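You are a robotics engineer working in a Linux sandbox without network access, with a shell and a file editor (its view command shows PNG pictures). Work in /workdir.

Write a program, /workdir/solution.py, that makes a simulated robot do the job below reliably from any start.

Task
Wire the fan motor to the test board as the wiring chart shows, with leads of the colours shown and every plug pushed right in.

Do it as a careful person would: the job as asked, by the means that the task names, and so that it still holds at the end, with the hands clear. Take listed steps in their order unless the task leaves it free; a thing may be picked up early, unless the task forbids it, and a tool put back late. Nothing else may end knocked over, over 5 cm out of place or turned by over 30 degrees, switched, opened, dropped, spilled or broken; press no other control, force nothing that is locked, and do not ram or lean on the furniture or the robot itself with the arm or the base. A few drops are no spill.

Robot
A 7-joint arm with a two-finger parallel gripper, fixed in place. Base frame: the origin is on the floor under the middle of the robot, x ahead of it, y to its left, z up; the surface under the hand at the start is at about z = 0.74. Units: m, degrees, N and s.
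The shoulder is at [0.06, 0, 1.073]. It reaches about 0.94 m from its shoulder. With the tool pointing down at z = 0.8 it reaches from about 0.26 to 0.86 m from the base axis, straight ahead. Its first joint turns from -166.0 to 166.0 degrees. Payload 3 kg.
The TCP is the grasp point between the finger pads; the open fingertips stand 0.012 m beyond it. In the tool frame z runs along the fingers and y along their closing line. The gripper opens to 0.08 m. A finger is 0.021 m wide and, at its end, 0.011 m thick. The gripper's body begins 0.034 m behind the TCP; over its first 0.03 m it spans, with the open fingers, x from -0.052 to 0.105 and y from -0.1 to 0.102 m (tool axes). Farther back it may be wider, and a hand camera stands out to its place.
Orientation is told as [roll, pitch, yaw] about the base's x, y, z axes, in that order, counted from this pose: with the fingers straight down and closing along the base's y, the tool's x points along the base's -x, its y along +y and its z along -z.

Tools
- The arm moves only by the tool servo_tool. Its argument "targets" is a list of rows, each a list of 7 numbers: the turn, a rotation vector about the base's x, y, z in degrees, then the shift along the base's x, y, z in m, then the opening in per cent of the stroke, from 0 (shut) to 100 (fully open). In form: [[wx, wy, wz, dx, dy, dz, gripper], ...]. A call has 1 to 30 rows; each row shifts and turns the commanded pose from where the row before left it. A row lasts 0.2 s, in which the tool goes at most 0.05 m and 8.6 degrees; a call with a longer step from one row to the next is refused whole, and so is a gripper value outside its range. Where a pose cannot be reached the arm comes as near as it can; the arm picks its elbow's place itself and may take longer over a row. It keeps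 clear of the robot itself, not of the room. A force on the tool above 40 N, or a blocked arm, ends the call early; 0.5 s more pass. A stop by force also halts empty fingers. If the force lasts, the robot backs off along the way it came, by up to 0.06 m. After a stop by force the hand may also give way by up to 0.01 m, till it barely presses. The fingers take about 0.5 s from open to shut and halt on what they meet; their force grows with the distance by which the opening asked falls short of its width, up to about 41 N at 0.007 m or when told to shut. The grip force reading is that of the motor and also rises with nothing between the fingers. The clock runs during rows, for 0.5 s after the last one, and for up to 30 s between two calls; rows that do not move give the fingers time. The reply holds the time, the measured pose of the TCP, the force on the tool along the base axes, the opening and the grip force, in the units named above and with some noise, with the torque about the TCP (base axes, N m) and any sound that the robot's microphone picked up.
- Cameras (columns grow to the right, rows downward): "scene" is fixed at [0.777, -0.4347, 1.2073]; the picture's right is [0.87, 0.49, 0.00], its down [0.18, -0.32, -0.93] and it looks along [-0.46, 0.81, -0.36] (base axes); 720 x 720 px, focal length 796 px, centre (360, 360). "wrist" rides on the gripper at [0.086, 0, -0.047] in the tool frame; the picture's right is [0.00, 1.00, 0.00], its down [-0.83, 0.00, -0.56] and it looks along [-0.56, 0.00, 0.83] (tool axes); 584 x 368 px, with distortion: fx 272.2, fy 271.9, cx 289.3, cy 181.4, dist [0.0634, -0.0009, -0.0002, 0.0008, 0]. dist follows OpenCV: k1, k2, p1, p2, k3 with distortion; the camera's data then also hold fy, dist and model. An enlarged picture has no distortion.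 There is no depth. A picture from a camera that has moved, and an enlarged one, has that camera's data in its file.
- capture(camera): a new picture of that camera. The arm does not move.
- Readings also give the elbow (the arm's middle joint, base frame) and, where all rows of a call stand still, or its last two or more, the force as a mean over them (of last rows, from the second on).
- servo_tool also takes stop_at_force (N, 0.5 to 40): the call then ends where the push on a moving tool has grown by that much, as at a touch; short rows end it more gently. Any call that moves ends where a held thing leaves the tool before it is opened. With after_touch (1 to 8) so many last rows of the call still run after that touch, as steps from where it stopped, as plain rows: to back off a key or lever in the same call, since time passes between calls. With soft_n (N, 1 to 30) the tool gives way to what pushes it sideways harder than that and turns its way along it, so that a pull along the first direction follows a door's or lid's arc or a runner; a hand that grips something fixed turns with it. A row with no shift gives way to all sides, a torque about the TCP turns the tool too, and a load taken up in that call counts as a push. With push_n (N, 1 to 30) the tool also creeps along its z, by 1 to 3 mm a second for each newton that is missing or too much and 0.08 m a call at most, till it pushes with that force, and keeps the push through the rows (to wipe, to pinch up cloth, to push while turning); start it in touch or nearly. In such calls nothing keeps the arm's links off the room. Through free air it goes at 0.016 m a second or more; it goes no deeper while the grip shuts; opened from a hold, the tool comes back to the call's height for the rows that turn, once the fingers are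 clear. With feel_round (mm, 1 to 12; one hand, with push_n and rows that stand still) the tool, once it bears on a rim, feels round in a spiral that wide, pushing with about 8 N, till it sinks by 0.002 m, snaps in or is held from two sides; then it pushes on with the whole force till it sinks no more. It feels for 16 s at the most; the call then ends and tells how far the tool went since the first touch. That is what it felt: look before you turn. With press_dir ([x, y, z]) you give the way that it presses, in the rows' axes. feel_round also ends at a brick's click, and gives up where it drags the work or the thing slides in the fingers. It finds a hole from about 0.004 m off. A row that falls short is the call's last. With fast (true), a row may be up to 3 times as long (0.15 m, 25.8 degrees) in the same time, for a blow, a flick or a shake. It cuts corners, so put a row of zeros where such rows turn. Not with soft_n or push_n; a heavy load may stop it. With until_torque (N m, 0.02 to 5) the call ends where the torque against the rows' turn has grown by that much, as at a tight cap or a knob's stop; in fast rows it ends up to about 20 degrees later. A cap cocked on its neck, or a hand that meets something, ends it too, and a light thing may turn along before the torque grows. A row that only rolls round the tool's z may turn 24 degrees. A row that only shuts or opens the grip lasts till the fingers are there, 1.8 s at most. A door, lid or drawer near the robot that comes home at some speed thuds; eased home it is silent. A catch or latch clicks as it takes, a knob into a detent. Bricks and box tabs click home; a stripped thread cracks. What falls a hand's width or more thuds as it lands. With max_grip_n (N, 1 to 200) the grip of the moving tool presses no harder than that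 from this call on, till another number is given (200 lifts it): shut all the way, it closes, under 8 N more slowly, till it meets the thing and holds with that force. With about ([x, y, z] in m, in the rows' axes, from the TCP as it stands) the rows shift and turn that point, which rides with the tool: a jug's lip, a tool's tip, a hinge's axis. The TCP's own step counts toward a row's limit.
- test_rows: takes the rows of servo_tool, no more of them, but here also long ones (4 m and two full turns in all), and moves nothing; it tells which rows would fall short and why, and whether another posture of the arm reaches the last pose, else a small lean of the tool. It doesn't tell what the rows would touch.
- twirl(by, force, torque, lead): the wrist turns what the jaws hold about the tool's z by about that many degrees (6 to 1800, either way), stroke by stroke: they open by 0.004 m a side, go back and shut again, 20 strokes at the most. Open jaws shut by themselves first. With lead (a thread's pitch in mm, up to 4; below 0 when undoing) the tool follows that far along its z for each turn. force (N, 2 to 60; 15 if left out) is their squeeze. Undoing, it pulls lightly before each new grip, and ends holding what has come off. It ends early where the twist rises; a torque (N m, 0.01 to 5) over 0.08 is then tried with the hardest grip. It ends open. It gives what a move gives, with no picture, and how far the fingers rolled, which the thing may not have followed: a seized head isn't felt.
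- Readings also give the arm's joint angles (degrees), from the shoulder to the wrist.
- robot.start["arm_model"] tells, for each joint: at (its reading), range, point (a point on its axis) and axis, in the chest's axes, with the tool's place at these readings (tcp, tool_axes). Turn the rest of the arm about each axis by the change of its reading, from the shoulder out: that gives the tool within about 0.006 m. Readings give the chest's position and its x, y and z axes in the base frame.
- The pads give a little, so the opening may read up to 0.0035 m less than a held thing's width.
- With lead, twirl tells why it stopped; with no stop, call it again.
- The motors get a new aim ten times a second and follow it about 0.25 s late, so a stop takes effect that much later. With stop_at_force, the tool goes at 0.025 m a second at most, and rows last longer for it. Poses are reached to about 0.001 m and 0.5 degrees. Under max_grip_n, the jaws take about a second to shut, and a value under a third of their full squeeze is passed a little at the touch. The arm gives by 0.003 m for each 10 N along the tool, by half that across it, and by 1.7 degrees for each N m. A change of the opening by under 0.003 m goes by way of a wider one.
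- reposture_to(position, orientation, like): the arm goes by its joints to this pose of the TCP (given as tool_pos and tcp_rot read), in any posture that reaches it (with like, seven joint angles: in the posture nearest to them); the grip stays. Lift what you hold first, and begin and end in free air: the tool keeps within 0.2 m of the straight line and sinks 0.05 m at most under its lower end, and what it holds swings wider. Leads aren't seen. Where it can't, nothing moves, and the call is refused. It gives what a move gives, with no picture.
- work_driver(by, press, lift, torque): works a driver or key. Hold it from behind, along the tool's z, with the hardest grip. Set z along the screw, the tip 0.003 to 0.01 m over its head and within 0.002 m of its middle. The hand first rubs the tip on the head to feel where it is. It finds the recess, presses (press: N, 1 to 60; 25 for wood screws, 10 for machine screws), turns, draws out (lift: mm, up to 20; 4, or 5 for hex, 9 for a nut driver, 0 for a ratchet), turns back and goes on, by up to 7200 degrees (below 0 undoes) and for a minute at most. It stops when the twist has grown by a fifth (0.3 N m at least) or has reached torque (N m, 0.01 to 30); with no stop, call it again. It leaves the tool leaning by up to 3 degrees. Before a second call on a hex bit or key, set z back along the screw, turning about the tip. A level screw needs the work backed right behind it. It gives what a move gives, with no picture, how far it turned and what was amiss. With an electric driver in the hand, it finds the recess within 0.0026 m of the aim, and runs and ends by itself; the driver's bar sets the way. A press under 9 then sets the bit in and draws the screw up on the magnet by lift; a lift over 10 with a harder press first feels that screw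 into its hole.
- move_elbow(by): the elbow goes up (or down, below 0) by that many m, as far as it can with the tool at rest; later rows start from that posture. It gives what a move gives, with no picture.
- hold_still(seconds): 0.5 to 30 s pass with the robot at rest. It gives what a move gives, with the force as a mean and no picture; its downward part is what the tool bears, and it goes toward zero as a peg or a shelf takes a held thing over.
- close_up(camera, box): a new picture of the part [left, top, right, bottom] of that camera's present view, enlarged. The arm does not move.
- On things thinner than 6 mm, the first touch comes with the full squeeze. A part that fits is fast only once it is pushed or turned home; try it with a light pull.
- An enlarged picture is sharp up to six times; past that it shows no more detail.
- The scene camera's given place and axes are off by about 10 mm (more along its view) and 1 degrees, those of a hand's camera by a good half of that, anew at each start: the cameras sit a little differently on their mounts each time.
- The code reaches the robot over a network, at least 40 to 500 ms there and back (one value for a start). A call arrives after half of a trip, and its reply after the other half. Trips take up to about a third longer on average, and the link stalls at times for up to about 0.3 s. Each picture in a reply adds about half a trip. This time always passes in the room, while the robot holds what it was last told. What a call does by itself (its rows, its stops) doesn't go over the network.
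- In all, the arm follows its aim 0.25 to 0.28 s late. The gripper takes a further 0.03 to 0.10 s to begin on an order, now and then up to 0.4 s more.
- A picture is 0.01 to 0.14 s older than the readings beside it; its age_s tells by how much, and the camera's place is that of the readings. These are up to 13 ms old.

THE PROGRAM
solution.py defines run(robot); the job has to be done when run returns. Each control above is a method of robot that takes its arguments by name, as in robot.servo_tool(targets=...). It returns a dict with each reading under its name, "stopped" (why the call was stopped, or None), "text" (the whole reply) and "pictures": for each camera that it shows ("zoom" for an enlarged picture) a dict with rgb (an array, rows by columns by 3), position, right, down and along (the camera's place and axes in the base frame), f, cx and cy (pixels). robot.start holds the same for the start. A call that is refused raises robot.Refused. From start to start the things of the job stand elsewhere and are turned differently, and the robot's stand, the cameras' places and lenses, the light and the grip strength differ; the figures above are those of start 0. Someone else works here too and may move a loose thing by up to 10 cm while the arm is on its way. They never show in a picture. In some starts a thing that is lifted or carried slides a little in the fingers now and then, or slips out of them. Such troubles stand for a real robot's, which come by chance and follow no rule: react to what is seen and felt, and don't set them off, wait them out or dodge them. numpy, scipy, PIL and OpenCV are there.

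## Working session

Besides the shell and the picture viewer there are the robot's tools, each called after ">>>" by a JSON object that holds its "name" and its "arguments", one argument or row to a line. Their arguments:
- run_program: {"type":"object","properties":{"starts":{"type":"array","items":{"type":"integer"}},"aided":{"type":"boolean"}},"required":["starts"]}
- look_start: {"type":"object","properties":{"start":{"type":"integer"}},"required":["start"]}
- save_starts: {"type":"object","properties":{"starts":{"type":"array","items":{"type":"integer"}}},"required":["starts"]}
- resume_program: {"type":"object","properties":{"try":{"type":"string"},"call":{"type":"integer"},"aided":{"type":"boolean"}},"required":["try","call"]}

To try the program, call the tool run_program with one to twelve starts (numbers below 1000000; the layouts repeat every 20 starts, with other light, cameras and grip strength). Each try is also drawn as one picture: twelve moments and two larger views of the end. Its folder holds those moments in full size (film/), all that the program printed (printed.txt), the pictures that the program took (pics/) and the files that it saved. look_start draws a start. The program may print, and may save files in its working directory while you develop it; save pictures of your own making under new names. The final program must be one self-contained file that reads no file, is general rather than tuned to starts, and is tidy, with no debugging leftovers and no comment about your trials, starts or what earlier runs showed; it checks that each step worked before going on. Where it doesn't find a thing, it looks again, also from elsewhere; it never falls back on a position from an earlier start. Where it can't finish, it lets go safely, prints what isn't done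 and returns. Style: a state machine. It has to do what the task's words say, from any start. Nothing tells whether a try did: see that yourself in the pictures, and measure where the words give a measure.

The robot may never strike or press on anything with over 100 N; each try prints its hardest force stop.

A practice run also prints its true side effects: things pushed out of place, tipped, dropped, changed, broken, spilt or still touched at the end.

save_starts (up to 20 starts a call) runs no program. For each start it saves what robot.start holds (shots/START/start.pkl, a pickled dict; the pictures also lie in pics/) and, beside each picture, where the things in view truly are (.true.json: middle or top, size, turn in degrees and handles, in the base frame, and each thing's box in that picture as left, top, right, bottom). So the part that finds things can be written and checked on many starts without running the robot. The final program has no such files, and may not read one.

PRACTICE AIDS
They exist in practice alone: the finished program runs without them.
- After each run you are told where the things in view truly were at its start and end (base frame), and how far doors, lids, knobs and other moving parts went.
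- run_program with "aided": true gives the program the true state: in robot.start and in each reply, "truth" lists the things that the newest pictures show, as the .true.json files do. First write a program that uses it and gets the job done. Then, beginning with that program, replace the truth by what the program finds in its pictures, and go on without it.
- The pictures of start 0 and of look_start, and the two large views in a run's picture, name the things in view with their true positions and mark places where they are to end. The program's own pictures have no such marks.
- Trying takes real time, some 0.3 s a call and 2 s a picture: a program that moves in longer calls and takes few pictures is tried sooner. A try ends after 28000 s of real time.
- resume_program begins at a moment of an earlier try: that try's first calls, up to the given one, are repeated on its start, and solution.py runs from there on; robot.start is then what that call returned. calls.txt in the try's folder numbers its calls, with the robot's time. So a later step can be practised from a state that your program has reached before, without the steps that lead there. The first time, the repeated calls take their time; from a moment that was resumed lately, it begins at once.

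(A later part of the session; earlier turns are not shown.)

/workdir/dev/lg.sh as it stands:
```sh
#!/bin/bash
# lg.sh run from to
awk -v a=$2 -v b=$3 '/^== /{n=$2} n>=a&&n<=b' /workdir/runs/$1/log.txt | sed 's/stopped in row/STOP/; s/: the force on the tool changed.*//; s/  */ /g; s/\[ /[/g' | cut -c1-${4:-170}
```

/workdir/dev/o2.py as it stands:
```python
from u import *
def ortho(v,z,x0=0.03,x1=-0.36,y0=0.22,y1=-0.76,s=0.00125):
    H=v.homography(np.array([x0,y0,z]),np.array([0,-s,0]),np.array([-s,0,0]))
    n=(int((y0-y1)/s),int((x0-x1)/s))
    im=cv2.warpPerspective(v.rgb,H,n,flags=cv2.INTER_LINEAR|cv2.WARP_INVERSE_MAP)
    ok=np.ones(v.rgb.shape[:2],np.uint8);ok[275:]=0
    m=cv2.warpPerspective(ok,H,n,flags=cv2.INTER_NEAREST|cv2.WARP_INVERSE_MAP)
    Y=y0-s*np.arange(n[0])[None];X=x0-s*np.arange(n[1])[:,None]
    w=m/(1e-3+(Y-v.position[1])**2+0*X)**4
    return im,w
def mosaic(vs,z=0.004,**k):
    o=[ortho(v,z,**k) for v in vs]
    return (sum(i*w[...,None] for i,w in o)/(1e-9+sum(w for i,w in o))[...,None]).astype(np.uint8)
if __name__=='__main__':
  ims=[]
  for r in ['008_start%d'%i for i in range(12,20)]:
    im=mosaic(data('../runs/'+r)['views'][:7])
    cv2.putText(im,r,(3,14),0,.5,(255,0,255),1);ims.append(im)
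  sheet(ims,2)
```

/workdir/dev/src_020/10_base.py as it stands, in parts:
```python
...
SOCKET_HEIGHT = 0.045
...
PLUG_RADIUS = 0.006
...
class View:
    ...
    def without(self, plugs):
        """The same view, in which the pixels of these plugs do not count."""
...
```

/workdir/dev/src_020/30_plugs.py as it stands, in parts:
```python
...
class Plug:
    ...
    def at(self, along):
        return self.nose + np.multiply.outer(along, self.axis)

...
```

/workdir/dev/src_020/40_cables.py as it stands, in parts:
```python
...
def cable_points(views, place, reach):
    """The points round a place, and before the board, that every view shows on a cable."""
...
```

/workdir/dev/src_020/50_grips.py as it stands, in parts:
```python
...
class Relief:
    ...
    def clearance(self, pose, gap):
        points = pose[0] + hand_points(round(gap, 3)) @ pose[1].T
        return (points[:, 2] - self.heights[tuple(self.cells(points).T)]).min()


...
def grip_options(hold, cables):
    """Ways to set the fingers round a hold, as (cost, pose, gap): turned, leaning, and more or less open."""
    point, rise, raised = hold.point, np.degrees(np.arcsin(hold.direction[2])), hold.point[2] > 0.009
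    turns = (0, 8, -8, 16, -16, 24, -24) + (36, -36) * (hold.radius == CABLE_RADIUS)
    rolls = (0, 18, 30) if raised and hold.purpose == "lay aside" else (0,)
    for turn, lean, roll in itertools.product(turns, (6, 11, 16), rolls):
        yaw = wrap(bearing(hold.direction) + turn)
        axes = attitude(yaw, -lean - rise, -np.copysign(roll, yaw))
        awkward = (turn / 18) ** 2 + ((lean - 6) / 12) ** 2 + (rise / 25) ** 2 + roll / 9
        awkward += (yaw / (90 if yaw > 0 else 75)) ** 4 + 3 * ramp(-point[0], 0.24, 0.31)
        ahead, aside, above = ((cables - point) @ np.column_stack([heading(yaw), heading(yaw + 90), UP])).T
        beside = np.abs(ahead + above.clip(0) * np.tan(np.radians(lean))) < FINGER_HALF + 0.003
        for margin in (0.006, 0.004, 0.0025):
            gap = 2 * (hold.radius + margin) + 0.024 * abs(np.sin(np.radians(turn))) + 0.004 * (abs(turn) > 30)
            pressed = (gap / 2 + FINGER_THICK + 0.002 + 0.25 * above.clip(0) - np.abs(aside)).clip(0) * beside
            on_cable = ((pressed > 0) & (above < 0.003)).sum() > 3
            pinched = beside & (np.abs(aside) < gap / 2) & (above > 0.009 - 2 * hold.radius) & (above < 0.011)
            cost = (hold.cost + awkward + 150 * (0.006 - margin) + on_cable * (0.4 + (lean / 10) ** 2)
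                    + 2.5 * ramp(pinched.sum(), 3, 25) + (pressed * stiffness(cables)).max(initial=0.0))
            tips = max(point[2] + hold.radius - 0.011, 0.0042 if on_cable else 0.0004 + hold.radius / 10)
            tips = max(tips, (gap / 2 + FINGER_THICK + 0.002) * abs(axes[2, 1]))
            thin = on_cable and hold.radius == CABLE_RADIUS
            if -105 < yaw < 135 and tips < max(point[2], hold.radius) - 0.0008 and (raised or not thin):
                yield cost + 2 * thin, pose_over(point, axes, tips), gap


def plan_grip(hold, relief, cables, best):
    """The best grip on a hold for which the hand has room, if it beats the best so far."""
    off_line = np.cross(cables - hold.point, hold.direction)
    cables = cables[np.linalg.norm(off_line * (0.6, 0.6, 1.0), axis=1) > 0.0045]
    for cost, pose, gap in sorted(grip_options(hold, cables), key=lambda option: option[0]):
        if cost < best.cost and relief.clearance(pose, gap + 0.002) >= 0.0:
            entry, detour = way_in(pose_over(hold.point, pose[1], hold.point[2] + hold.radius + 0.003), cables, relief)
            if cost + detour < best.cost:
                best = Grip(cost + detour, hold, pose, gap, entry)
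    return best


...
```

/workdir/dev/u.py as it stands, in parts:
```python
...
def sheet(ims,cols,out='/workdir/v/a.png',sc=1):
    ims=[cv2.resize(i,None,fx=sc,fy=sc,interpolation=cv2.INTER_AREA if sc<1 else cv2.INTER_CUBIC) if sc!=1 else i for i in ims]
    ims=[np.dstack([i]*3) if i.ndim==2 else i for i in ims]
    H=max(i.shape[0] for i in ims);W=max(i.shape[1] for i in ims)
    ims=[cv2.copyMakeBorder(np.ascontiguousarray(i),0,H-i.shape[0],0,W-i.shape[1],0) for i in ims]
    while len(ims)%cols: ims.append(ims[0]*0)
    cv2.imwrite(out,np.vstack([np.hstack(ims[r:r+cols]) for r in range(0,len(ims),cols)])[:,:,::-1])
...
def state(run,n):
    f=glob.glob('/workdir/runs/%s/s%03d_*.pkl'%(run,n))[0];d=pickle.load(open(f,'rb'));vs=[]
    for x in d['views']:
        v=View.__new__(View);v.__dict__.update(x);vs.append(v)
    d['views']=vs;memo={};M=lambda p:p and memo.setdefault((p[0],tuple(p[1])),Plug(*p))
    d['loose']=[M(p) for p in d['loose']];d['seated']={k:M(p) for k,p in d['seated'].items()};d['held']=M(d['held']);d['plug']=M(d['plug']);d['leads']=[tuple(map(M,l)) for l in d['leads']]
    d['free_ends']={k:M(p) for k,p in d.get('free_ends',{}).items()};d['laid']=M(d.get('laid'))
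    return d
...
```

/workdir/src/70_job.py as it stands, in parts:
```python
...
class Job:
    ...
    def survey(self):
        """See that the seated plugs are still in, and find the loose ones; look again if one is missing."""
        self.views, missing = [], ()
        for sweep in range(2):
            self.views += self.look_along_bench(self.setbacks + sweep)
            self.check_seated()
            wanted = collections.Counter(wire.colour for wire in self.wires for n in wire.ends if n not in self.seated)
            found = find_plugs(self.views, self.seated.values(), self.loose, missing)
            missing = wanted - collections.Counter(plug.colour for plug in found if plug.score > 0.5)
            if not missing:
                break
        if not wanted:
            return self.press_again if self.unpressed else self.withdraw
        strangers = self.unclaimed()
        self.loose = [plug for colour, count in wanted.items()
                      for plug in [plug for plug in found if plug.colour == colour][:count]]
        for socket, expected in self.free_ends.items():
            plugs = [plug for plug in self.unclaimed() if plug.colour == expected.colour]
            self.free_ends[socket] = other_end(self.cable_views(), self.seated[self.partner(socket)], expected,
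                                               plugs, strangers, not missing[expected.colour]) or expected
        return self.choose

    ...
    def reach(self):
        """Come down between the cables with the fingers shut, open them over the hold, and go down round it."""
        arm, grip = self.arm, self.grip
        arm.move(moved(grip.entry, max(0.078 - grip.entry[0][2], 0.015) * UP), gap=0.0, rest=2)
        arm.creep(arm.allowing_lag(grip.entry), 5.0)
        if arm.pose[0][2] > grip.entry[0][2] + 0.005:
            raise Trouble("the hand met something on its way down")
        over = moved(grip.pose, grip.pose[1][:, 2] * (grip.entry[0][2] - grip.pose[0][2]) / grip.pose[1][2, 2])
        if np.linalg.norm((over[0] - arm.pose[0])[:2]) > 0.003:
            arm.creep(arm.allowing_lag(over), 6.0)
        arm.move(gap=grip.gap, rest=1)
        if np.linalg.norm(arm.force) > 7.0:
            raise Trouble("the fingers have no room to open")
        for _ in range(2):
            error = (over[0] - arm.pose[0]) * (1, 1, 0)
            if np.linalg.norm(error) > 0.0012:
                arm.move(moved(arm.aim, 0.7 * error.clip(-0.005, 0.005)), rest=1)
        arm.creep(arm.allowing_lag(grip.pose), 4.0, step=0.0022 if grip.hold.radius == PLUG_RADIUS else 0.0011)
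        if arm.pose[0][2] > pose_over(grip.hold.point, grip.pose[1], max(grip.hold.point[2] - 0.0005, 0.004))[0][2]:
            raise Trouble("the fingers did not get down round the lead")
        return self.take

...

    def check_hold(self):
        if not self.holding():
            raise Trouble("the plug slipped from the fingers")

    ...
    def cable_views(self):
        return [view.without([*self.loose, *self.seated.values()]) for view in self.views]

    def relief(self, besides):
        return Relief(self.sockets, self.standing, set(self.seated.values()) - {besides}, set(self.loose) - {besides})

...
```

View /workdir/v/a.png

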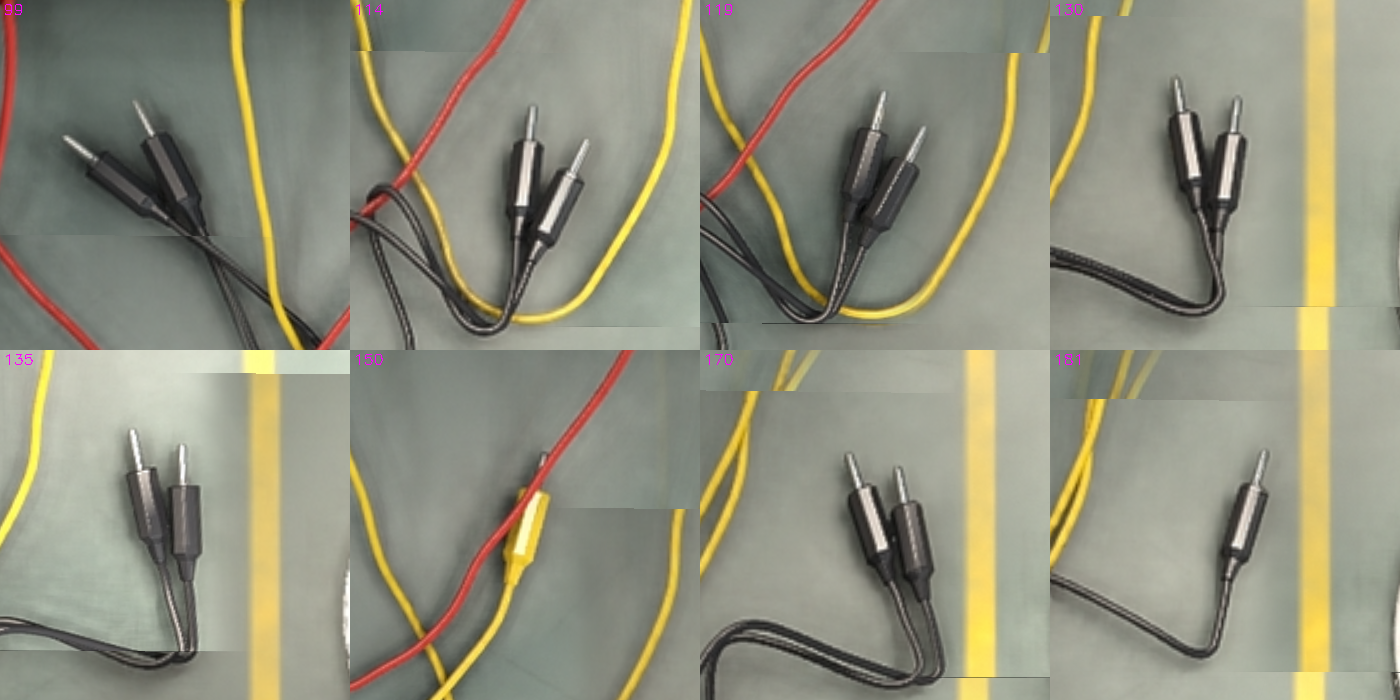

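```bash
cd /workdir && grep -n -B12 -A6 "HARD" runs/021_start174/log.txt | sed 's/stopped in row/STOP/; s/  */ /g; s/\[ /[/g' | cut -c1-230; echo; dev/lg.sh 021_start163 144 149 170; dev/r <<'E'
from o2 import *
ims=[]
for n in (137,152):
    d=state('021_start163',n)
    im=mosaic(d['views'][:7],z=0.045,y0=0.06,y1=-0.42,x0=0.05,x1=-0.16,s=0.0005)
    ims.append(im)
sheet(ims,1)
E
```

```text
286-== 71 survey t=754 real=719
287- b0.76(-132,-281,6;20) r0.81(-99,28,6;18) r0.74(-85,-8,6;20) r0.64(-74,-513,6;-10) r0.39(-81,-551,6;-9) y0.90(-179,-62,6;55) y0.78(-306,-88,6;119)
288-!! # B8(-132,-281,6;20)
289-== 72 choose t=787 real=755
290- black [-132. -282. 6.] yaw 20 -> (8, 11) cost 0.00 gap 0.024 [0. -6. 20.] [-135.3 -282.7 14. ] entry [-1. -1. 14.] plug in 0.0
291-== 73 approach t=787 real=755
292- t800 p [-138.4 -280.4 103.7] aim-p [1.8 -2.8 1.3] [0.1 -6. 20.1] F [0. 0.7 -0.1] op 0.0795 0.1 
293-== 74 reach t=800 real=760
294- t801 p [-137.8 -282. 77.7] aim-p [1.1 -1.2 0.3] [0.1 -6. 20.2] F [0.4 0.3 -0.8] op 0.0 22.0 
295- t804 p [-134.3 -282.7 28. ] aim-p [-1.3 -1.7 0.3] [0.1 -6. 20.2] F [-0.6 -0.3 0.2] op 0.0 22.4 
296- t805 p [-134.3 -282.8 28. ] aim-p [-1.2 -1.6 0.3] [0.1 -6. 20.2] F [-0. 0. -0.1] op 0.0241 0.1 
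297- t806 p [-135.5 -283.5 27.8] aim-p [-1.6 -1.1 0.5] [0.1 -6. 20.2] F [-0.1 -0.2 0.6] op 0.0241 0.0 
298:!! HARD 7: the force on the tool passed its limit at 40 N (the readings a
299- t808 p [-136. -284.5 13.4] aim-p [0. 0. 0.] [0.1 -6. 20.2] F [0.6 1.1 -0.6] op 0.0241 0.2 STOP 7: the force on the tool passed its limit at 40 N (the 
300- t809 p [-136.9 -283.1 14.5] aim-p [0.1 -0.6 -0. ] [0.1 -6. 20.2] F [0.3 0.1 0.8] op 0.0241 0.0 
301-== 75 take t=809 real=765
302- t811 p [-136.9 -283.2 14.5] aim-p [-0. -0.6 -0. ] [0.1 -6. 20.2] F [-0. 0. 0.1] op 0.0113 9.8 
303- t812 p [-136.9 -283.2 14.5] aim-p [-0. -0.6 -0. ] [0.1 -6. 20.2] F [0.1 0. -0.1] op 0.0113 13.3 
304- t813 p [-138.1 -282.9 35.4] aim-p [1.3 -0.9 -0.9] [0.1 -6.2 20.2] F [-1. 1.3 -0.8] op 0.0113 14.5 

== 144 press_again t=1332 real=1204
 t1334 p [-22.3 -258.1 97.5] aim-p [0.3 -0.9 0.5] [0.1 -5.9 0. ] F [0.3 0.5 -0. ] op 0.0219 0.0 
 t1335 p [-21.3 -259.7 75.9] aim-p [-0.4 -0.1 -0.3] [0.1 -5.9 -0.1] F [-0.6 -0.6 -0.7] op 0.0219 0.0 
 t1338 p [-22.1 -259.5 52.8] aim-p [-0.2 0.3 0. ] [0.2 -5.9 -0.1] F [-0.1 -0.2 -0.2] op 0.0219 0.1 STOP 5
 t1339 p [-22.1 -259.5 52.8] aim-p [0. 0. 0.] [0.2 -5.9 0. ] F [-0.3 -0.6 0.7] op 0.0219 0.0 
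 t1340 p [-22.1 -259.5 52.8] aim-p [0. 0. 0.] [0.2 -5.9 0. ] F [-0.5 -0.3 0.4] op 0.0219 0.0 
 t1341 p [-34.9 -259.4 101.6] aim-p [0.8 -0.1 1.2] [0.1 -5.9 -0.1] F [0.4 -0.4 -0.3] op 0.0219 0.1 
!! # P8 None
== 145 press_again t=1341 real=1210
 t1343 p [-22.6 -223. 96.9] aim-p [0.6 1. 1.1] [0.1 -5.9 -0.1] F [0.6 0.4 0.1] op 0.0219 0.1 
 t1344 p [-21.4 -220.7 76.5] aim-p [0. -0.2 -0.3] [0.1 -5.9 0. ] F [0.6 -0.3 -0.2] op 0.0218 0.0 
 t1346 p [-21.8 -221.1 52.9] aim-p [-0.2 -1.2 0.1] [0.2 -6. 0. ] F [-1.3 0.3 1.9] op 0.0218 0.0 STOP 5
 t1348 p [-21.8 -221. 52.7] aim-p [0.1 -0.1 0.2] [0.3 -6. 0. ] F [-0.8 -0.4 2.4] op 0.0218 0.1 
 t1349 p [-21.8 -221. 52.7] aim-p [0.1 -0.1 0.2] [0.3 -6. 0. ] F [-0.6 -0.3 2.2] op 0.0218 0.0 
 t1350 p [-34.4 -222.4 103.2] aim-p [0.7 1.3 -0.3] [0.1 -5.9 -0.1] F [-0.3 0.1 -0.3] op 0.0219 0.0 
!! # P7 None
== 146 press_again t=1350 real=1218
 t1351 p [-22.7 -184.4 98.3] aim-p [0.7 -0.6 -0.3] [0.1 -5.9 -0.1] F [0.3 0.5 -0. ] op 0.0219 0.1 
 t1353 p [-21.3 -185.1 74.5] aim-p [-0. -0.6 0.3] [0.1 -5.9 0. ] F [0.2 0.2 0.4] op 0.0219 0.0 
 t1355 p [-21.7 -185.1 53.3] aim-p [-0.3 -0.5 -0. ] [0.2 -5.9 0. ] F [-1.1 1.2 1.7] op 0.0219 0.1 
 t1357 p [-22.8 -184.4 52. ] aim-p [0.7 -1.1 1.3] [0.3 -5.8 0.3] F [-1.2 2.7 1. ] op 0.0134 6.2 
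 t1358 p [-22.9 -184. 51.5] aim-p [0.1 -0.4 0.5] [0.3 -5.9 0.4] F [-1.2 2.2 1.7] op 0.0139 6.5 
 t1359 p [-22.9 -184.6 51.1] aim-p [0.1 0.1 0.9] [0.3 -5.9 0.4] F [-0.7 0.5 0.8] op 0.0216 0.1 
 t1361 p [-34.2 -184.4 100. ] aim-p [-0.5 0. 2. ] [0.3 -5.9 0.4] F [-0.8 0.4 0.3] op 0.0215 0.1 
!! # P6 None
== 147 press_again t=1361 real=1233
 t1362 p [-22.4 -146.9 97.2] aim-p [0.4 -1.1 0.8] [0.3 -5.8 0. ] F [0.3 0.4 -0.2] op 0.0215 0.1 
 t1364 p [-21.8 -149.4 75.3] aim-p [0.2 0.3 0.6] [0.3 -5.8 -0.1] F [-0.1 -0.8 1.1] op 0.0216 0.6 
 t1366 p [-20.9 -148. 53.5] aim-p [-0.9 0.2 0.1] [0.1 -5.9 0. ] F [-0.8 -1.9 2.8] op 0.0215 0.1 
 t1368 p [-21.4 -148.5 52.5] aim-p [-0.5 0.8 1.1] [0. -6.1 -0.2] F [-1. -2. 1.5] op 0.0137 6.3 
 t1369 p [-21.1 -148.4 51.6] aim-p [-0.3 -0.1 0.9] [-0. -6. -0.2] F [-3.3 -2. 2.1] op 0.0137 6.0 
 t1370 p [-21.4 -148.8 52.1] aim-p [-0. 0.3 0.4] [0. -6.1 -0.2] F [-0.4 -1.1 0.3] op 0.0215 0.1 
 t1372 p [-31.6 -149.2 100.8] aim-p [-1.7 0.6 1.7] [0. -6.1 -0.2] F [0. -0.4 0.1] op 0.0216 0.0 
!! # P5 None
== 148 press_again t=1372 real=1246
 t1373 p [-20.6 -109.8 98.1] aim-p [-1.4 -1.2 -0.1] [-0. -6.1 -0.1] F [0.3 0.4 0. ] op 0.0216 0.2 
 t1375 p [-22.4 -111.5 74.5] aim-p [-1. -0.6 0.5] [0. -6.1 -0.2] F [-0.6 -0.6 -1.1] op 0.0216 0.1 
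 t1377 p [-22.2 -111.7 53.6] aim-p [-0.8 0.1 -0.1] [0. -6.1 -0.2] F [-1.1 -0.4 1.1] op 0.0216 0.3 
 t1378 p [-22.6 -112. 52.5] aim-p [-0.4 0.4 1. ] [-0. -5.7 -0.3] F [-0.4 -1. 0.4] op 0.0145 3.7 
 t1380 p [-22.6 -112. 51.9] aim-p [0. 0. 0.6] [-0. -5.7 -0.3] F [-2.9 -0.1 1.8] op 0.0142 5.9 
 t1386 p [-22.6 -112. 52. ] aim-p [0. 0. 0.5] [-0. -5.7 -0.3] F [-0.3 -0. 0.3] op 0.0222 0.1 
 t1387 p [-34. -111.8 100.4] aim-p [-0.6 -0.2 2.1] [0. -5.8 -0.3] F [-0.2 -0.1 0.2] op 0.0222 0.1 
!! # P4 None
== 149 press_again t=1387 real=1263
 t1388 p [-19.2 -75.5 95.8] aim-p [-2.8 1.5 2.2] [0.1 -5.7 0.1] F [0.2 0.6 0.1] op 0.0222 0.4 
 t1390 p [-24.3 -73.1 76.1] aim-p [-0.5 0.6 1.2] [-0. -5.7 0.1] F [-0.1 -0.4 -0.1] op 0.0222 0.1 
 t1392 p [-21.8 -73.8 53.5] aim-p [-0.7 0.4 0.7] [-0. -5.7 0.1] F [-1.3 -1.1 0.4] op 0.0222 0.3 
 t1398 p [-22.6 -74.8 53.3] aim-p [0. 1.4 0.9] [-0. -5.6 0. ] F [-0.7 -1.1 0. ] op 0.0142 4.9 
 t1399 p [-22.6 -75.2 52.8] aim-p [-0. 0.4 0.5] [-0. -5.7 0.1] F [-2.8 0.7 1.2] op 0.0142 4.6 
 t1400 p [-21.7 -75.2 52.2] aim-p [-0.8 0.4 1.1] [-0. -5.7 0.1] F [-0.8 0.2 0.9] op 0.022 0.1 
 t1402 p [-32.9 -74.8 102.4] aim-p [-1.7 0. 0.9] [-0. -5.7 0.1] F [0.6 0.1 0.4] op 0.0222 0.3 
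!! # P3 None
```

View /workdir/v/a.png

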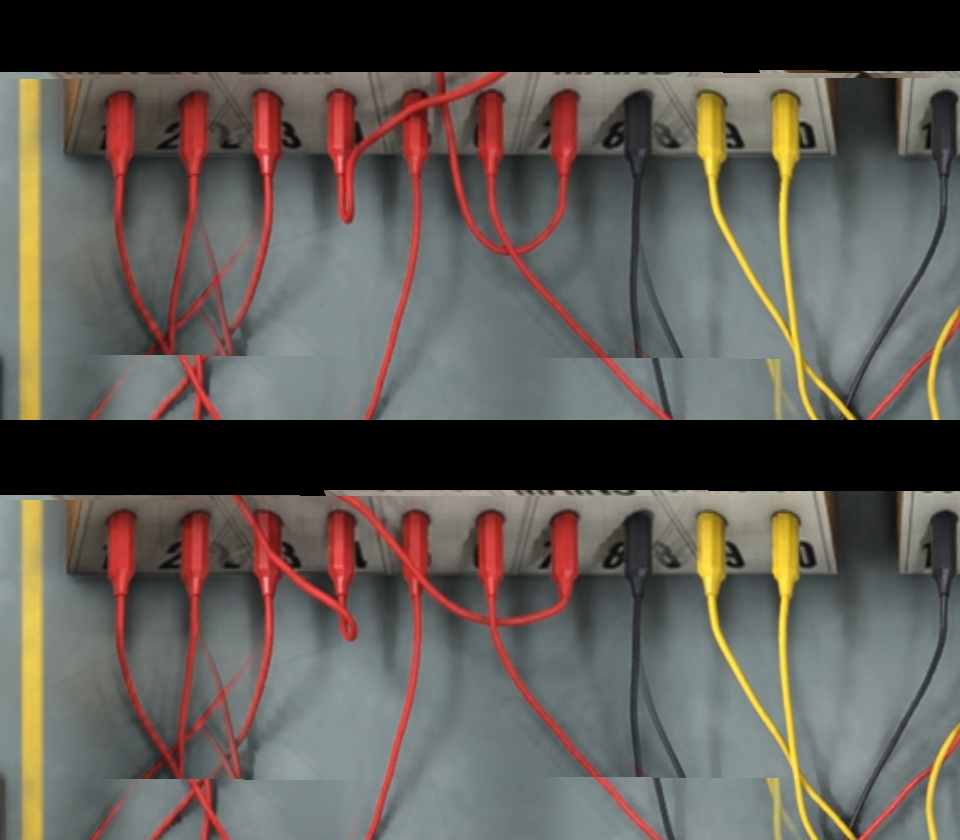

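```bash
cd /workdir && python3 - <<'E'
def rep(p,a,b):
    s=open(p).read();assert s.count(a)==1,(s.count(a),a);open(p,'w').write(s.replace(a,b))
rep('src/50_grips.py','point[2] + hold.radius - 0.011, 0.0042 if on_cable else 0.0004 + hold.radius / 10)','point[2] + hold.radius - 0.0105, 0.0042 if on_cable else 0.0006)')
rep('src/50_grips.py','''        if cost < best.cost and relief.clearance(pose, gap + 0.002) >= 0.0:
''','''        if cost < best.cost and all(relief.clearance(pose, wide) >= 0.0 for wide in (gap + 0.002, 2 * hold.radius)):
''')
rep('src/70_job.py','step=0.0022 if grip.hold.radius == PLUG_RADIUS else 0.0011)','step=0.0011)')
E
dev/r <<'E'
from u import *
import re
for r in sorted(glob.glob('/workdir/runs/0[12][0189]*')):
    run=os.path.basename(r)
    if run<'018':continue
    L=open(r+'/log.txt').read()
    m=re.search(r'== (\d+) press_again',L)
    if not m: continue
    d=state(run,int(m.group(1))-1)
    vs=[v.without(d['seated'].values()) for v in d['views']]
    out=[]
    for k,p in sorted(d['seated'].items()):
        P=cable_points(vs,p.at(-0.02),0.018)
        n=(P[:,2]>SOCKET_HEIGHT+0.006).sum()
        if n: out.append('%d:%d'%(k,n))
    print(run,' '.join(out))
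E
```

```text
018_start141 
018_start142 10:1
018_start143 
018_start153 8:84 9:178 10:71 11:68 12:37
018_start155 
018_start157 7:34 8:150
019_start144 
019_start145 
019_start146 
019_start149 
019_start150 3:2
019_start151 
019_start152 
020_start154 
020_start156 5:1
020_start158 
020_start159 
020_start160 
020_start166 11:19 12:86
020_start167 
020_start169 4:34 14:1
021_start161 
021_start162 
021_start163 4:99 5:235 6:196
021_start164 
021_start165 
021_start168 1:1
021_start170 
021_start171 5:1
021_start172 
021_start173 10:1
021_start174 
021_start186 
```

```bash
cd /workdir && python3 - <<'E'
def rep(p,a,b):
    s=open(p).read();assert s.count(a)==1,(s.count(a),a);open(p,'w').write(s.replace(a,b))
p='src/70_job.py'
rep(p,'''        if not wanted:
            return self.press_again''','''        if not wanted:
            self.unpressed = [socket for socket in self.unpressed if not self.under_cable(self.seated[socket])]
            return self.press_again''')
rep(p,'''    def check_hold(self):
''','''    def under_cable(self, plug):
        return (cable_points(self.cable_views(), plug.at(-0.02), 0.018)[:, 2] > plug.nose[2] + PLUG_RADIUS).sum() > 8

    def check_hold(self):
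''')
E
awk 'length>120{print FILENAME": "FNR": "length}' src/*.py; cat src/*.py dev/hook.py > solution.py; python3 -c "import solution"; du -sh runs; df -h . | tail -1
```

```text
13G	runs
/dev/vda        252G   14G   68G  18% /
```

>>> {"name": "run_program", "arguments": {
  "starts": [175,176,177,178,179,180,181,182,183,187,189,206]
}}

```text
start 175: the program ran to its end; ended at 5960 s after 2532 calls; force stops 0; side effects: none; picture: runs/022_start175/film.png
truly, at the start (base frame, m): red test lead middle [0.347, 0.133, 0.742]; red plug middle [0.47, 0.182, 0.746], turned -77.0 degrees; red plug middle [0.479, 0.143, 0.746], turned -77.0 degrees; yellow test lead middle [0.324, 0.058, 0.742]; yellow plug middle [0.455, 0.076, 0.746], turned -91.0 degrees; yellow plug middle [0.455, 0.036, 0.746], turned -91.0 degrees; red test lead middle [0.395, 0.006, 0.742]; red plug middle [0.527, 0.017, 0.746], turned -94.0 degrees; red plug middle [0.524, -0.023, 0.746], turned -94.0 degrees; black test lead middle [0.335, -0.083, 0.742]; black plug middle [0.468, -0.075, 0.746], turned -95.0 degrees; black plug middle [0.464, -0.115, 0.746], turned -95.0 degrees; red test lead middle [0.313, -0.15, 0.742]; red plug middle [0.445, -0.163, 0.746], turned -104.0 degrees; red plug middle [0.435, -0.202, 0.746], turned -104.0 degrees; yellow test lead middle [0.396, -0.251, 0.742]
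truly, at the end (base frame, m): red test lead middle [0.441, 0.103, 0.767]; red plug middle [0.565, 0.096, 0.785], turned 90.0 degrees; red plug middle [0.565, 0.133, 0.785], turned -90.0 degrees; yellow test lead middle [0.395, -0.176, 0.749]; yellow plug middle [0.433, -0.285, 0.746], turned -102.0 degrees; red test lead middle [0.443, 0.007, 0.766]; red plug middle [0.565, 0.059, 0.785], turned 90.0 degrees; black test lead middle [0.335, -0.083, 0.742]; black plug middle [0.468, -0.075, 0.746], turned -95.0 degrees; black plug middle [0.464, -0.115, 0.746], turned -95.0 degrees; red test lead middle [0.313, -0.15, 0.742]; red plug middle [0.445, -0.163, 0.746], turned -104.0 degrees; red plug middle [0.435, -0.202, 0.746], turned -104.0 degrees; yellow test lead middle [0.396, -0.25, 0.742]; yellow plug middle [0.525, -0.221, 0.746], turned -85.0 degrees; yellow plug middle [0.529, -0.261, 0.746], turned -89.0 degrees
Not done: the black lead from socket 8 to socket 11.
Not done: the red lead from socket 1 to socket 5.
Not done: the red lead from socket 6 to socket 12.
Not done: the yellow lead from socket 9 to socket 14.
Not done: the yellow lead from socket 10 to socket 13.

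start 176: the program ran to its end; ended at 1488 s after 808 calls; force stops 0; side effects: none; picture: runs/022_start176/film.png
truly, at the start (base frame, m): red test lead middle [0.204, 0.576, 0.742]; red plug middle [0.266, 0.694, 0.746], turned -37.0 degrees; red plug middle [0.298, 0.67, 0.746], turned -37.0 degrees; yellow test lead middle [0.27, 0.487, 0.742]; yellow plug middle [0.319, 0.61, 0.746], turned -27.0 degrees; yellow plug middle [0.354, 0.59, 0.746], turned -30.0 degrees; red test lead middle [0.362, 0.474, 0.742]; red plug middle [0.438, 0.583, 0.746], turned -41.0 degrees; red plug middle [0.467, 0.554, 0.746], turned -51.0 degrees; black test lead middle [0.417, 0.433, 0.742]; black plug middle [0.496, 0.54, 0.746], turned -45.0 degrees; black plug middle [0.524, 0.512, 0.746], turned -45.0 degrees; red test lead middle [0.447, 0.328, 0.742]; red plug middle [0.518, 0.439, 0.746], turned -40.0 degrees; red plug middle [0.549, 0.413, 0.746], turned -40.0 degrees; yellow test lead middle [0.432, 0.234, 0.741]
truly, at the end (base frame, m): red test lead middle [0.317, 0.593, 0.765]; red plug middle [0.455, 0.628, 0.785], turned 135.0 degrees; red plug middle [0.35, 0.732, 0.785], turned -46.0 degrees; yellow test lead middle [0.564, 0.363, 0.758]; yellow plug middle [0.72, 0.362, 0.785], turned 135.0 degrees; yellow plug middle [0.56, 0.523, 0.785], turned -45.0 degrees; red test lead middle [0.375, 0.533, 0.756]; red plug middle [0.429, 0.654, 0.785], turned -45.0 degrees; red plug middle [0.507, 0.575, 0.785], turned -45.0 degrees; black test lead middle [0.506, 0.406, 0.757]; black plug middle [0.533, 0.549, 0.785], turned -45.0 degrees; black plug middle [0.641, 0.441, 0.785], turned -45.0 degrees; red test lead middle [0.5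, 0.43, 0.761]; red plug middle [0.481, 0.601, 0.785], turned -46.0 degrees; red plug middle [0.668, 0.415, 0.785], turned -45.0 degrees; yellow test lead middle [0.551, 0.363, 0.757]

start 177: the program ran to its end; ended at 1546 s after 819 calls; force stops 0; side effects: none; picture: runs/022_start177/film.png
truly, at the start (base frame, m): red test lead middle [0.339, 0.141, 0.743]; red plug middle [0.47, 0.163, 0.746], turned -89.0 degrees; red plug middle [0.47, 0.123, 0.746], turned -89.0 degrees; yellow test lead middle [0.417, 0.112, 0.752]; yellow plug middle [0.541, 0.135, 0.746], turned -79.0 degrees; yellow plug middle [0.548, 0.096, 0.746], turned -79.0 degrees; red test lead middle [0.418, 0.046, 0.742]; red plug middle [0.55, 0.058, 0.746], turned -93.0 degrees; red plug middle [0.547, 0.018, 0.746], turned -93.0 degrees; black test lead middle [0.429, -0.016, 0.742]; black plug middle [0.562, -0.014, 0.746], turned -98.0 degrees; black plug middle [0.556, -0.054, 0.746], turned -98.0 degrees; red test lead middle [0.441, -0.107, 0.742]; red plug middle [0.573, -0.102, 0.746], turned -97.0 degrees; red plug middle [0.569, -0.142, 0.746], turned -97.0 degrees; yellow test lead middle [0.387, -0.189, 0.742]
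truly, at the end (base frame, m): red test lead middle [0.494, 0.146, 0.765]; red plug middle [0.615, 0.146, 0.785], turned -90.0 degrees; red plug middle [0.615, 0.183, 0.785], turned 90.0 degrees; yellow test lead middle [0.502, -0.181, 0.771]; yellow plug middle [0.615, -0.076, 0.785], turned -91.0 degrees; yellow plug middle [0.615, -0.303, 0.785], turned -90.0 degrees; red test lead middle [0.508, -0.101, 0.759]; red plug middle [0.615, 0.035, 0.785], turned -90.0 degrees; red plug middle [0.615, -0.229, 0.785], turned -91.0 degrees; black test lead middle [0.494, -0.121, 0.756]; black plug middle [0.615, -0.039, 0.785], turned -91.0 degrees; black plug middle [0.615, -0.192, 0.785], turned -90.0 degrees; red test lead middle [0.497, 0.151, 0.763]; red plug middle [0.615, 0.072, 0.785], turned -90.0 degrees; red plug middle [0.615, 0.22, 0.785], turned 89.0 degrees; yellow test lead middle [0.512, -0.161, 0.762]

start 178: the program ran to its end; ended at 2513 s after 1305 calls; force stops 0; side effects: none; picture: runs/022_start178/film.png
truly, at the start (base frame, m): red test lead middle [0.194, 0.45, 0.742]; red plug middle [0.287, 0.545, 0.746], turned -53.0 degrees; red plug middle [0.311, 0.513, 0.746], turned -53.0 degrees; yellow test lead middle [0.278, 0.421, 0.742]; yellow plug middle [0.379, 0.507, 0.746], turned -58.0 degrees; yellow plug middle [0.4, 0.473, 0.746], turned -58.0 degrees; red test lead middle [0.316, 0.321, 0.744]; red plug middle [0.4, 0.424, 0.746], turned -51.0 degrees; red plug middle [0.427, 0.393, 0.746], turned -46.0 degrees; black test lead middle [0.372, 0.326, 0.743]; black plug middle [0.494, 0.385, 0.746], turned -73.0 degrees; black plug middle [0.501, 0.345, 0.746], turned -70.0 degrees; red test lead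 middle [0.466, 0.181, 0.742]; red plug middle [0.527, 0.299, 0.746], turned -36.0 degrees; red plug middle [0.56, 0.275, 0.746], turned -36.0 degrees; yellow test lead middle [0.52, 0.118, 0.743]
truly, at the end (base frame, m): red test lead middle [0.302, 0.463, 0.76]; red plug middle [0.403, 0.538, 0.785], turned -45.0 degrees; red plug middle [0.377, 0.564, 0.785], turned -45.0 degrees; yellow test lead middle [0.551, 0.226, 0.762]; yellow plug middle [0.586, 0.355, 0.785], turned -45.0 degrees; yellow plug middle [0.694, 0.247, 0.785], turned -45.0 degrees; red test lead middle [0.377, 0.395, 0.765]; red plug middle [0.429, 0.512, 0.785], turned 136.0 degrees; red plug middle [0.507, 0.434, 0.785], turned 135.0 degrees; black test lead middle [0.504, 0.266, 0.755]; black plug middle [0.534, 0.407, 0.785], turned -45.0 degrees; black plug middle [0.642, 0.299, 0.785], turned -45.0 degrees; red test lead middle [0.5, 0.289, 0.76]; red plug middle [0.481, 0.46, 0.785], turned -44.0 degrees; red plug middle [0.668, 0.273, 0.785], turned -45.0 degrees; yellow test lead middle [0.567, 0.221, 0.762]

start 179: the program ran to its end; ended at 1595 s after 905 calls; force stops 1, the hardest at 40 N; side effects: none; picture: runs/022_start179/film.png
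truly, at the start (base frame, m): red test lead middle [0.113, 0.48, 0.742]; red plug middle [0.203, 0.577, 0.746], turned -51.0 degrees; red plug middle [0.228, 0.546, 0.746], turned -52.0 degrees; yellow test lead middle [0.153, 0.41, 0.742]; yellow plug middle [0.243, 0.508, 0.746], turned -51.0 degrees; yellow plug middle [0.268, 0.477, 0.746], turned -51.0 degrees; red test lead middle [0.242, 0.372, 0.742]; red plug middle [0.33, 0.472, 0.746], turned -50.0 degrees; red plug middle [0.356, 0.441, 0.746], turned -50.0 degrees; black test lead middle [0.257, 0.285, 0.742]; black plug middle [0.348, 0.382, 0.746], turned -52.0 degrees; black plug middle [0.372, 0.35, 0.746], turned -52.0 degrees; red test lead middle [0.329, 0.21, 0.742]; red plug middle [0.407, 0.322, 0.746], turned -42.0 degrees; red plug middle [0.43, 0.291, 0.746], turned -47.0 degrees; yellow test lead middle [0.337, 0.168, 0.743]
truly, at the end (base frame, m): red test lead middle [0.223, 0.482, 0.756]; red plug middle [0.27, 0.6, 0.785], turned -45.0 degrees; red plug middle [0.297, 0.574, 0.785], turned -45.0 degrees; yellow test lead middle [0.466, 0.251, 0.761]; yellow plug middle [0.614, 0.256, 0.785], turned 135.0 degrees; yellow plug middle [0.453, 0.417, 0.785], turned -46.0 degrees; red test lead middle [0.273, 0.425, 0.755]; red plug middle [0.323, 0.548, 0.785], turned -45.0 degrees; red plug middle [0.401, 0.469, 0.785], turned -45.0 degrees; black test lead middle [0.395, 0.307, 0.758]; black plug middle [0.536, 0.335, 0.785], turned -45.0 degrees; black plug middle [0.427, 0.443, 0.785], turned 134.0 degrees; red test lead middle [0.205, 0.495, 0.769]; red plug middle [0.349, 0.521, 0.785], turned -45.0 degrees; red plug middle [0.244, 0.626, 0.785], turned 135.0 degrees; yellow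 test lead middle [0.449, 0.248, 0.758]

start 180: the program ran to its end; ended at 1697 s after 952 calls; force stops 0; side effects: none; picture: runs/022_start180/film.png
truly, at the start (base frame, m): red test lead middle [0.235, 0.388, 0.743]; red plug middle [0.251, 0.514, 0.746], turned -23.0 degrees; red plug middle [0.294, 0.512, 0.746], turned -20.0 degrees; yellow test lead middle [0.254, 0.372, 0.743]; yellow plug middle [0.333, 0.48, 0.746], turned -45.0 degrees; yellow plug middle [0.359, 0.451, 0.746], turned -44.0 degrees; red test lead middle [0.329, 0.288, 0.742]; red plug middle [0.381, 0.41, 0.746], turned -32.0 degrees; red plug middle [0.415, 0.389, 0.746], turned -32.0 degrees; black test lead middle [0.336, 0.199, 0.742]; black plug middle [0.399, 0.316, 0.746], turned -37.0 degrees; black plug middle [0.431, 0.292, 0.746], turned -37.0 degrees; red test lead middle [0.447, 0.137, 0.744]; red plug middle [0.489, 0.261, 0.746], turned -32.0 degrees; red plug middle [0.527, 0.246, 0.746], turned -32.0 degrees; yellow test lead middle [0.431, 0.093, 0.743]
truly, at the end (base frame, m): red test lead middle [0.27, 0.431, 0.756]; red plug middle [0.367, 0.503, 0.785], turned 139.0 degrees; red plug middle [0.341, 0.529, 0.785], turned -45.0 degrees; yellow test lead middle [0.527, 0.187, 0.758]; yellow plug middle [0.685, 0.186, 0.785], turned 135.0 degrees; yellow plug middle [0.524, 0.346, 0.785], turned -45.0 degrees; red test lead middle [0.342, 0.354, 0.755]; red plug middle [0.394, 0.477, 0.785], turned -45.0 degrees; red plug middle [0.472, 0.398, 0.785], turned -45.0 degrees; black test lead middle [0.47, 0.228, 0.757]; black plug middle [0.498, 0.372, 0.785], turned -45.0 degrees; black plug middle [0.606, 0.264, 0.785], turned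 -45.0 degrees; red test lead middle [0.292, 0.414, 0.759]; red plug middle [0.42, 0.451, 0.785], turned -45.0 degrees; red plug middle [0.315, 0.555, 0.785], turned 135.0 degrees; yellow test lead middle [0.523, 0.179, 0.757]

start 181: the program ran to its end; ended at 1393 s after 815 calls; force stops 0; side effects: none; picture: runs/022_start181/film.png
truly, at the start (base frame, m): red test lead middle [0.152, 0.527, 0.742]; red plug middle [0.271, 0.586, 0.746], turned -73.0 degrees; red plug middle [0.282, 0.547, 0.746], turned -73.0 degrees; yellow test lead middle [0.274, 0.484, 0.742]; yellow plug middle [0.343, 0.597, 0.746], turned -40.0 degrees; yellow plug middle [0.374, 0.571, 0.746], turned -40.0 degrees; red test lead middle [0.342, 0.392, 0.742]; red plug middle [0.421, 0.502, 0.746], turned -44.0 degrees; red plug middle [0.446, 0.469, 0.746], turned -52.0 degrees; black test lead middle [0.376, 0.337, 0.742]; black plug middle [0.468, 0.434, 0.746], turned -54.0 degrees; black plug middle [0.491, 0.401, 0.746], turned -57.0 degrees; red test lead middle [0.434, 0.27, 0.742]; red plug middle [0.521, 0.37, 0.746], turned -50.0 degrees; red plug middle [0.547, 0.34, 0.746], turned -50.0 degrees; yellow test lead middle [0.453, 0.201, 0.742]
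truly, at the end (base frame, m): red test lead middle [0.319, 0.521, 0.757]; red plug middle [0.377, 0.635, 0.785], turned -45.0 degrees; red plug middle [0.403, 0.609, 0.785], turned -45.0 degrees; yellow test lead middle [0.559, 0.297, 0.762]; yellow plug middle [0.72, 0.291, 0.785], turned -45.0 degrees; yellow plug middle [0.56, 0.452, 0.785], turned 135.0 degrees; red test lead middle [0.316, 0.526, 0.765]; red plug middle [0.455, 0.557, 0.785], turned -45.0 degrees; red plug middle [0.35, 0.661, 0.785], turned 134.0 degrees; black test lead middle [0.515, 0.327, 0.758]; black plug middle [0.533, 0.478, 0.785], turned -45.0 degrees; black plug middle [0.642, 0.37, 0.785], turned -45.0 degrees; red test lead middle [0.377, 0.464, 0.765]; red plug middle [0.507, 0.504, 0.785], turned -45.0 degrees; red plug middle [0.429, 0.583, 0.785], turned 135.0 degrees; yellow test lead middle [0.549, 0.302, 0.757]

start 182: the program ran to its end; ended at 1614 s after 790 calls; force stops 0; side effects: none; picture: runs/022_start182/film.png
truly, at the start (base frame, m): red test lead middle [0.109, 0.603, 0.742]; red plug middle [0.195, 0.706, 0.746], turned -55.0 degrees; red plug middle [0.218, 0.673, 0.746], turned -55.0 degrees; yellow test lead middle [0.169, 0.517, 0.742]; yellow plug middle [0.232, 0.633, 0.746], turned -37.0 degrees; yellow plug middle [0.264, 0.609, 0.746], turned -37.0 degrees; red test lead middle [0.247, 0.456, 0.742]; red plug middle [0.329, 0.561, 0.746], turned -47.0 degrees; red plug middle [0.356, 0.531, 0.746], turned -47.0 degrees; black test lead middle [0.322, 0.364, 0.742]; black plug middle [0.372, 0.486, 0.746], turned -31.0 degrees; black plug middle [0.407, 0.466, 0.746], turned -35.0 degrees; red test lead middle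 [0.316, 0.308, 0.743]; red plug middle [0.406, 0.41, 0.746], turned -43.0 degrees; red plug middle [0.424, 0.379, 0.746], turned -46.0 degrees; yellow test lead middle [0.344, 0.198, 0.742]
truly, at the end (base frame, m): red test lead middle [0.222, 0.55, 0.756]; red plug middle [0.244, 0.697, 0.785], turned -45.0 degrees; red plug middle [0.349, 0.592, 0.785], turned -45.0 degrees; yellow test lead middle [0.453, 0.314, 0.762]; yellow plug middle [0.48, 0.461, 0.785], turned -45.0 degrees; yellow plug middle [0.588, 0.353, 0.785], turned -45.0 degrees; red test lead middle [0.275, 0.493, 0.753]; red plug middle [0.323, 0.618, 0.785], turned -45.0 degrees; red plug middle [0.401, 0.54, 0.785], turned -45.0 degrees; black test lead middle [0.395, 0.374, 0.757]; black plug middle [0.427, 0.514, 0.785], turned -45.0 degrees; black plug middle [0.536, 0.405, 0.785], turned -45.0 degrees; red test lead middle [0.395, 0.397, 0.762]; red plug middle [0.562, 0.379, 0.785], turned 136.0 degrees; red plug middle [0.375, 0.566, 0.785], turned -45.0 degrees; yellow test lead middle [0.462, 0.331, 0.759]

start 183: the program ran to its end; ended at 1659 s after 806 calls; force stops 0; side effects: none; picture: runs/022_start183/film.png
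truly, at the start (base frame, m): red test lead middle [0.226, 0.396, 0.742]; red plug middle [0.287, 0.513, 0.746], turned -36.0 degrees; red plug middle [0.319, 0.49, 0.746], turned -36.0 degrees; yellow test lead middle [0.232, 0.316, 0.742]; yellow plug middle [0.313, 0.422, 0.746], turned -45.0 degrees; yellow plug middle [0.34, 0.393, 0.746], turned -46.0 degrees; red test lead middle [0.316, 0.3, 0.742]; red plug middle [0.4, 0.403, 0.746], turned -48.0 degrees; red plug middle [0.427, 0.373, 0.746], turned -48.0 degrees; black test lead middle [0.364, 0.249, 0.742]; black plug middle [0.452, 0.348, 0.746], turned -50.0 degrees; black plug middle [0.478, 0.317, 0.746], turned -50.0 degrees; red test lead middle [0.412, 0.211, 0.742]; red plug middle [0.515, 0.294, 0.746], turned -60.0 degrees; red plug middle [0.535, 0.26, 0.746], turned -60.0 degrees; yellow test lead middle [0.461, 0.044, 0.744]
truly, at the end (base frame, m): red test lead middle [0.254, 0.453, 0.754]; red plug middle [0.368, 0.503, 0.785], turned -45.0 degrees; red plug middle [0.341, 0.529, 0.785], turned -45.0 degrees; yellow test lead middle [0.522, 0.184, 0.764]; yellow plug middle [0.524, 0.346, 0.785], turned -45.0 degrees; yellow plug middle [0.685, 0.185, 0.785], turned -45.0 degrees; red test lead middle [0.358, 0.351, 0.756]; red plug middle [0.472, 0.398, 0.785], turned -45.0 degrees; red plug middle [0.394, 0.477, 0.785], turned -45.0 degrees; black test lead middle [0.464, 0.24, 0.758]; black plug middle [0.606, 0.264, 0.785], turned -45.0 degrees; black plug middle [0.498, 0.372, 0.785], turned 135.0 degrees; red test lead middle [0.289, 0.419, 0.765]; red plug middle [0.42, 0.451, 0.785], turned 91.0 degrees; red plug middle [0.315, 0.555, 0.785], turned -45.0 degrees; yellow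 test lead middle [0.516, 0.201, 0.767]

start 187: the program ran to its end; ended at 1482 s after 781 calls; force stops 0; side effects: none; picture: runs/022_start187/film.png
truly, at the start (base frame, m): red test lead middle [0.189, 0.433, 0.742]; red plug middle [0.277, 0.533, 0.746], turned -50.0 degrees; red plug middle [0.302, 0.502, 0.746], turned -50.0 degrees; yellow test lead middle [0.264, 0.351, 0.742]; yellow plug middle [0.323, 0.47, 0.746], turned -35.0 degrees; yellow plug middle [0.356, 0.447, 0.746], turned -35.0 degrees; red test lead middle [0.272, 0.277, 0.742]; red plug middle [0.347, 0.387, 0.746], turned -43.0 degrees; red plug middle [0.376, 0.359, 0.746], turned -43.0 degrees; black test lead middle [0.359, 0.208, 0.742]; black plug middle [0.418, 0.327, 0.746], turned -35.0 degrees; black plug middle [0.451, 0.304, 0.746], turned -35.0 degrees; red test lead middle [0.455, 0.18, 0.742]; red plug middle [0.519, 0.296, 0.746], turned -38.0 degrees; red plug middle [0.55, 0.271, 0.746], turned -38.0 degrees; yellow test lead middle [0.43, 0.095, 0.743]
truly, at the end (base frame, m): red test lead middle [0.282, 0.416, 0.756]; red plug middle [0.341, 0.529, 0.785], turned -45.0 degrees; red plug middle [0.367, 0.503, 0.785], turned -45.0 degrees; yellow test lead middle [0.53, 0.184, 0.758]; yellow plug middle [0.685, 0.186, 0.785], turned 135.0 degrees; yellow plug middle [0.524, 0.346, 0.785], turned -45.0 degrees; red test lead middle [0.463, 0.255, 0.761]; red plug middle [0.446, 0.425, 0.785], turned -45.0 degrees; red plug middle [0.632, 0.238, 0.785], turned -45.0 degrees; black test lead middle [0.467, 0.231, 0.757]; black plug middle [0.498, 0.372, 0.785], turned -45.0 degrees; black plug middle [0.606, 0.264, 0.785], turned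 -45.0 degrees; red test lead middle [0.283, 0.413, 0.761]; red plug middle [0.315, 0.555, 0.785], turned -45.0 degrees; red plug middle [0.42, 0.451, 0.785], turned -45.0 degrees; yellow test lead middle [0.513, 0.186, 0.757]

start 189: the program ran to its end; ended at 1433 s after 792 calls; force stops 0; side effects: none; picture: runs/022_start189/film.png
truly, at the start (base frame, m): red test lead middle [0.259, 0.241, 0.742]; red plug middle [0.329, 0.353, 0.746], turned -41.0 degrees; red plug middle [0.36, 0.327, 0.746], turned -41.0 degrees; yellow test lead middle [0.276, 0.35, 0.742]; yellow plug middle [0.321, 0.474, 0.746], turned -28.0 degrees; yellow plug middle [0.357, 0.455, 0.746], turned -29.0 degrees; red test lead middle [0.365, 0.259, 0.742]; red plug middle [0.411, 0.383, 0.746], turned -29.0 degrees; red plug middle [0.446, 0.364, 0.746], turned -29.0 degrees; black test lead middle [0.418, 0.153, 0.743]; black plug middle [0.464, 0.282, 0.746], turned -26.0 degrees; black plug middle [0.491, 0.257, 0.746], turned -26.0 degrees; red test lead middle [0.455, 0.141, 0.743]; red plug middle [0.539, 0.236, 0.746], turned -47.0 degrees; red plug middle [0.57, 0.216, 0.746], turned -51.0 degrees; yellow test lead middle [0.404, 0.069, 0.743]
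truly, at the end (base frame, m): red test lead middle [0.373, 0.411, 0.774]; red plug middle [0.377, 0.494, 0.785], turned -44.0 degrees; red plug middle [0.403, 0.468, 0.785], turned -45.0 degrees; yellow test lead middle [0.56, 0.146, 0.759]; yellow plug middle [0.694, 0.176, 0.785], turned 136.0 degrees; yellow plug middle [0.586, 0.284, 0.785], turned -45.0 degrees; red test lead middle [0.394, 0.318, 0.754]; red plug middle [0.507, 0.363, 0.785], turned -45.0 degrees; red plug middle [0.429, 0.441, 0.785], turned -44.0 degrees; black test lead middle [0.502, 0.198, 0.756]; black plug middle [0.534, 0.337, 0.785], turned -45.0 degrees; black plug middle [0.642, 0.229, 0.785], turned -45.0 degrees; red test lead middle [0.509, 0.216, 0.768]; red plug middle [0.668, 0.202, 0.785], turned 135.0 degrees; red plug middle [0.481, 0.389, 0.785], turned -44.0 degrees; yellow test lead middle [0.57, 0.146, 0.756]

start 206: the program ran to its end; ended at 1736 s after 909 calls; force stops 0; side effects: none; picture: runs/022_start206/film.png
truly, at the start (base frame, m): red test lead middle [0.238, 0.35, 0.742]; red plug middle [0.299, 0.468, 0.746], turned -36.0 degrees; red plug middle [0.331, 0.444, 0.746], turned -36.0 degrees; yellow test lead middle [0.312, 0.336, 0.742]; yellow plug middle [0.391, 0.442, 0.746], turned -45.0 degrees; yellow plug middle [0.419, 0.414, 0.746], turned -45.0 degrees; red test lead middle [0.407, 0.262, 0.742]; red plug middle [0.446, 0.389, 0.746], turned -25.0 degrees; red plug middle [0.482, 0.372, 0.746], turned -29.0 degrees; black test lead middle [0.453, 0.199, 0.744]; black plug middle [0.513, 0.31, 0.746], turned 160.0 degrees; black plug middle [0.545, 0.295, 0.746], turned 137.0 degrees; red test lead middle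 [0.449, 0.163, 0.742]; red plug middle [0.543, 0.257, 0.746], turned -54.0 degrees; red plug middle [0.566, 0.225, 0.746], turned -54.0 degrees; yellow test lead middle [0.522, 0.061, 0.742]
truly, at the end (base frame, m): red test lead middle [0.344, 0.419, 0.758]; red plug middle [0.412, 0.529, 0.785], turned -45.0 degrees; red plug middle [0.438, 0.503, 0.785], turned -45.0 degrees; yellow test lead middle [0.588, 0.192, 0.76]; yellow plug middle [0.595, 0.346, 0.785], turned -11.0 degrees; yellow plug middle [0.755, 0.185, 0.785], turned -45.0 degrees; red test lead middle [0.532, 0.256, 0.758]; red plug middle [0.517, 0.424, 0.785], turned -45.0 degrees; red plug middle [0.703, 0.237, 0.785], turned -45.0 degrees; black test lead middle [0.541, 0.236, 0.759]; black plug middle [0.677, 0.264, 0.785], turned -46.0 degrees; black plug middle [0.569, 0.372, 0.785], turned -44.0 degrees; red test lead middle [0.43, 0.343, 0.761]; red plug middle [0.543, 0.398, 0.785], turned 136.0 degrees; red plug middle [0.464, 0.476, 0.785], turned -45.0 degrees; yellow test lead middle [0.59, 0.179, 0.755]
```

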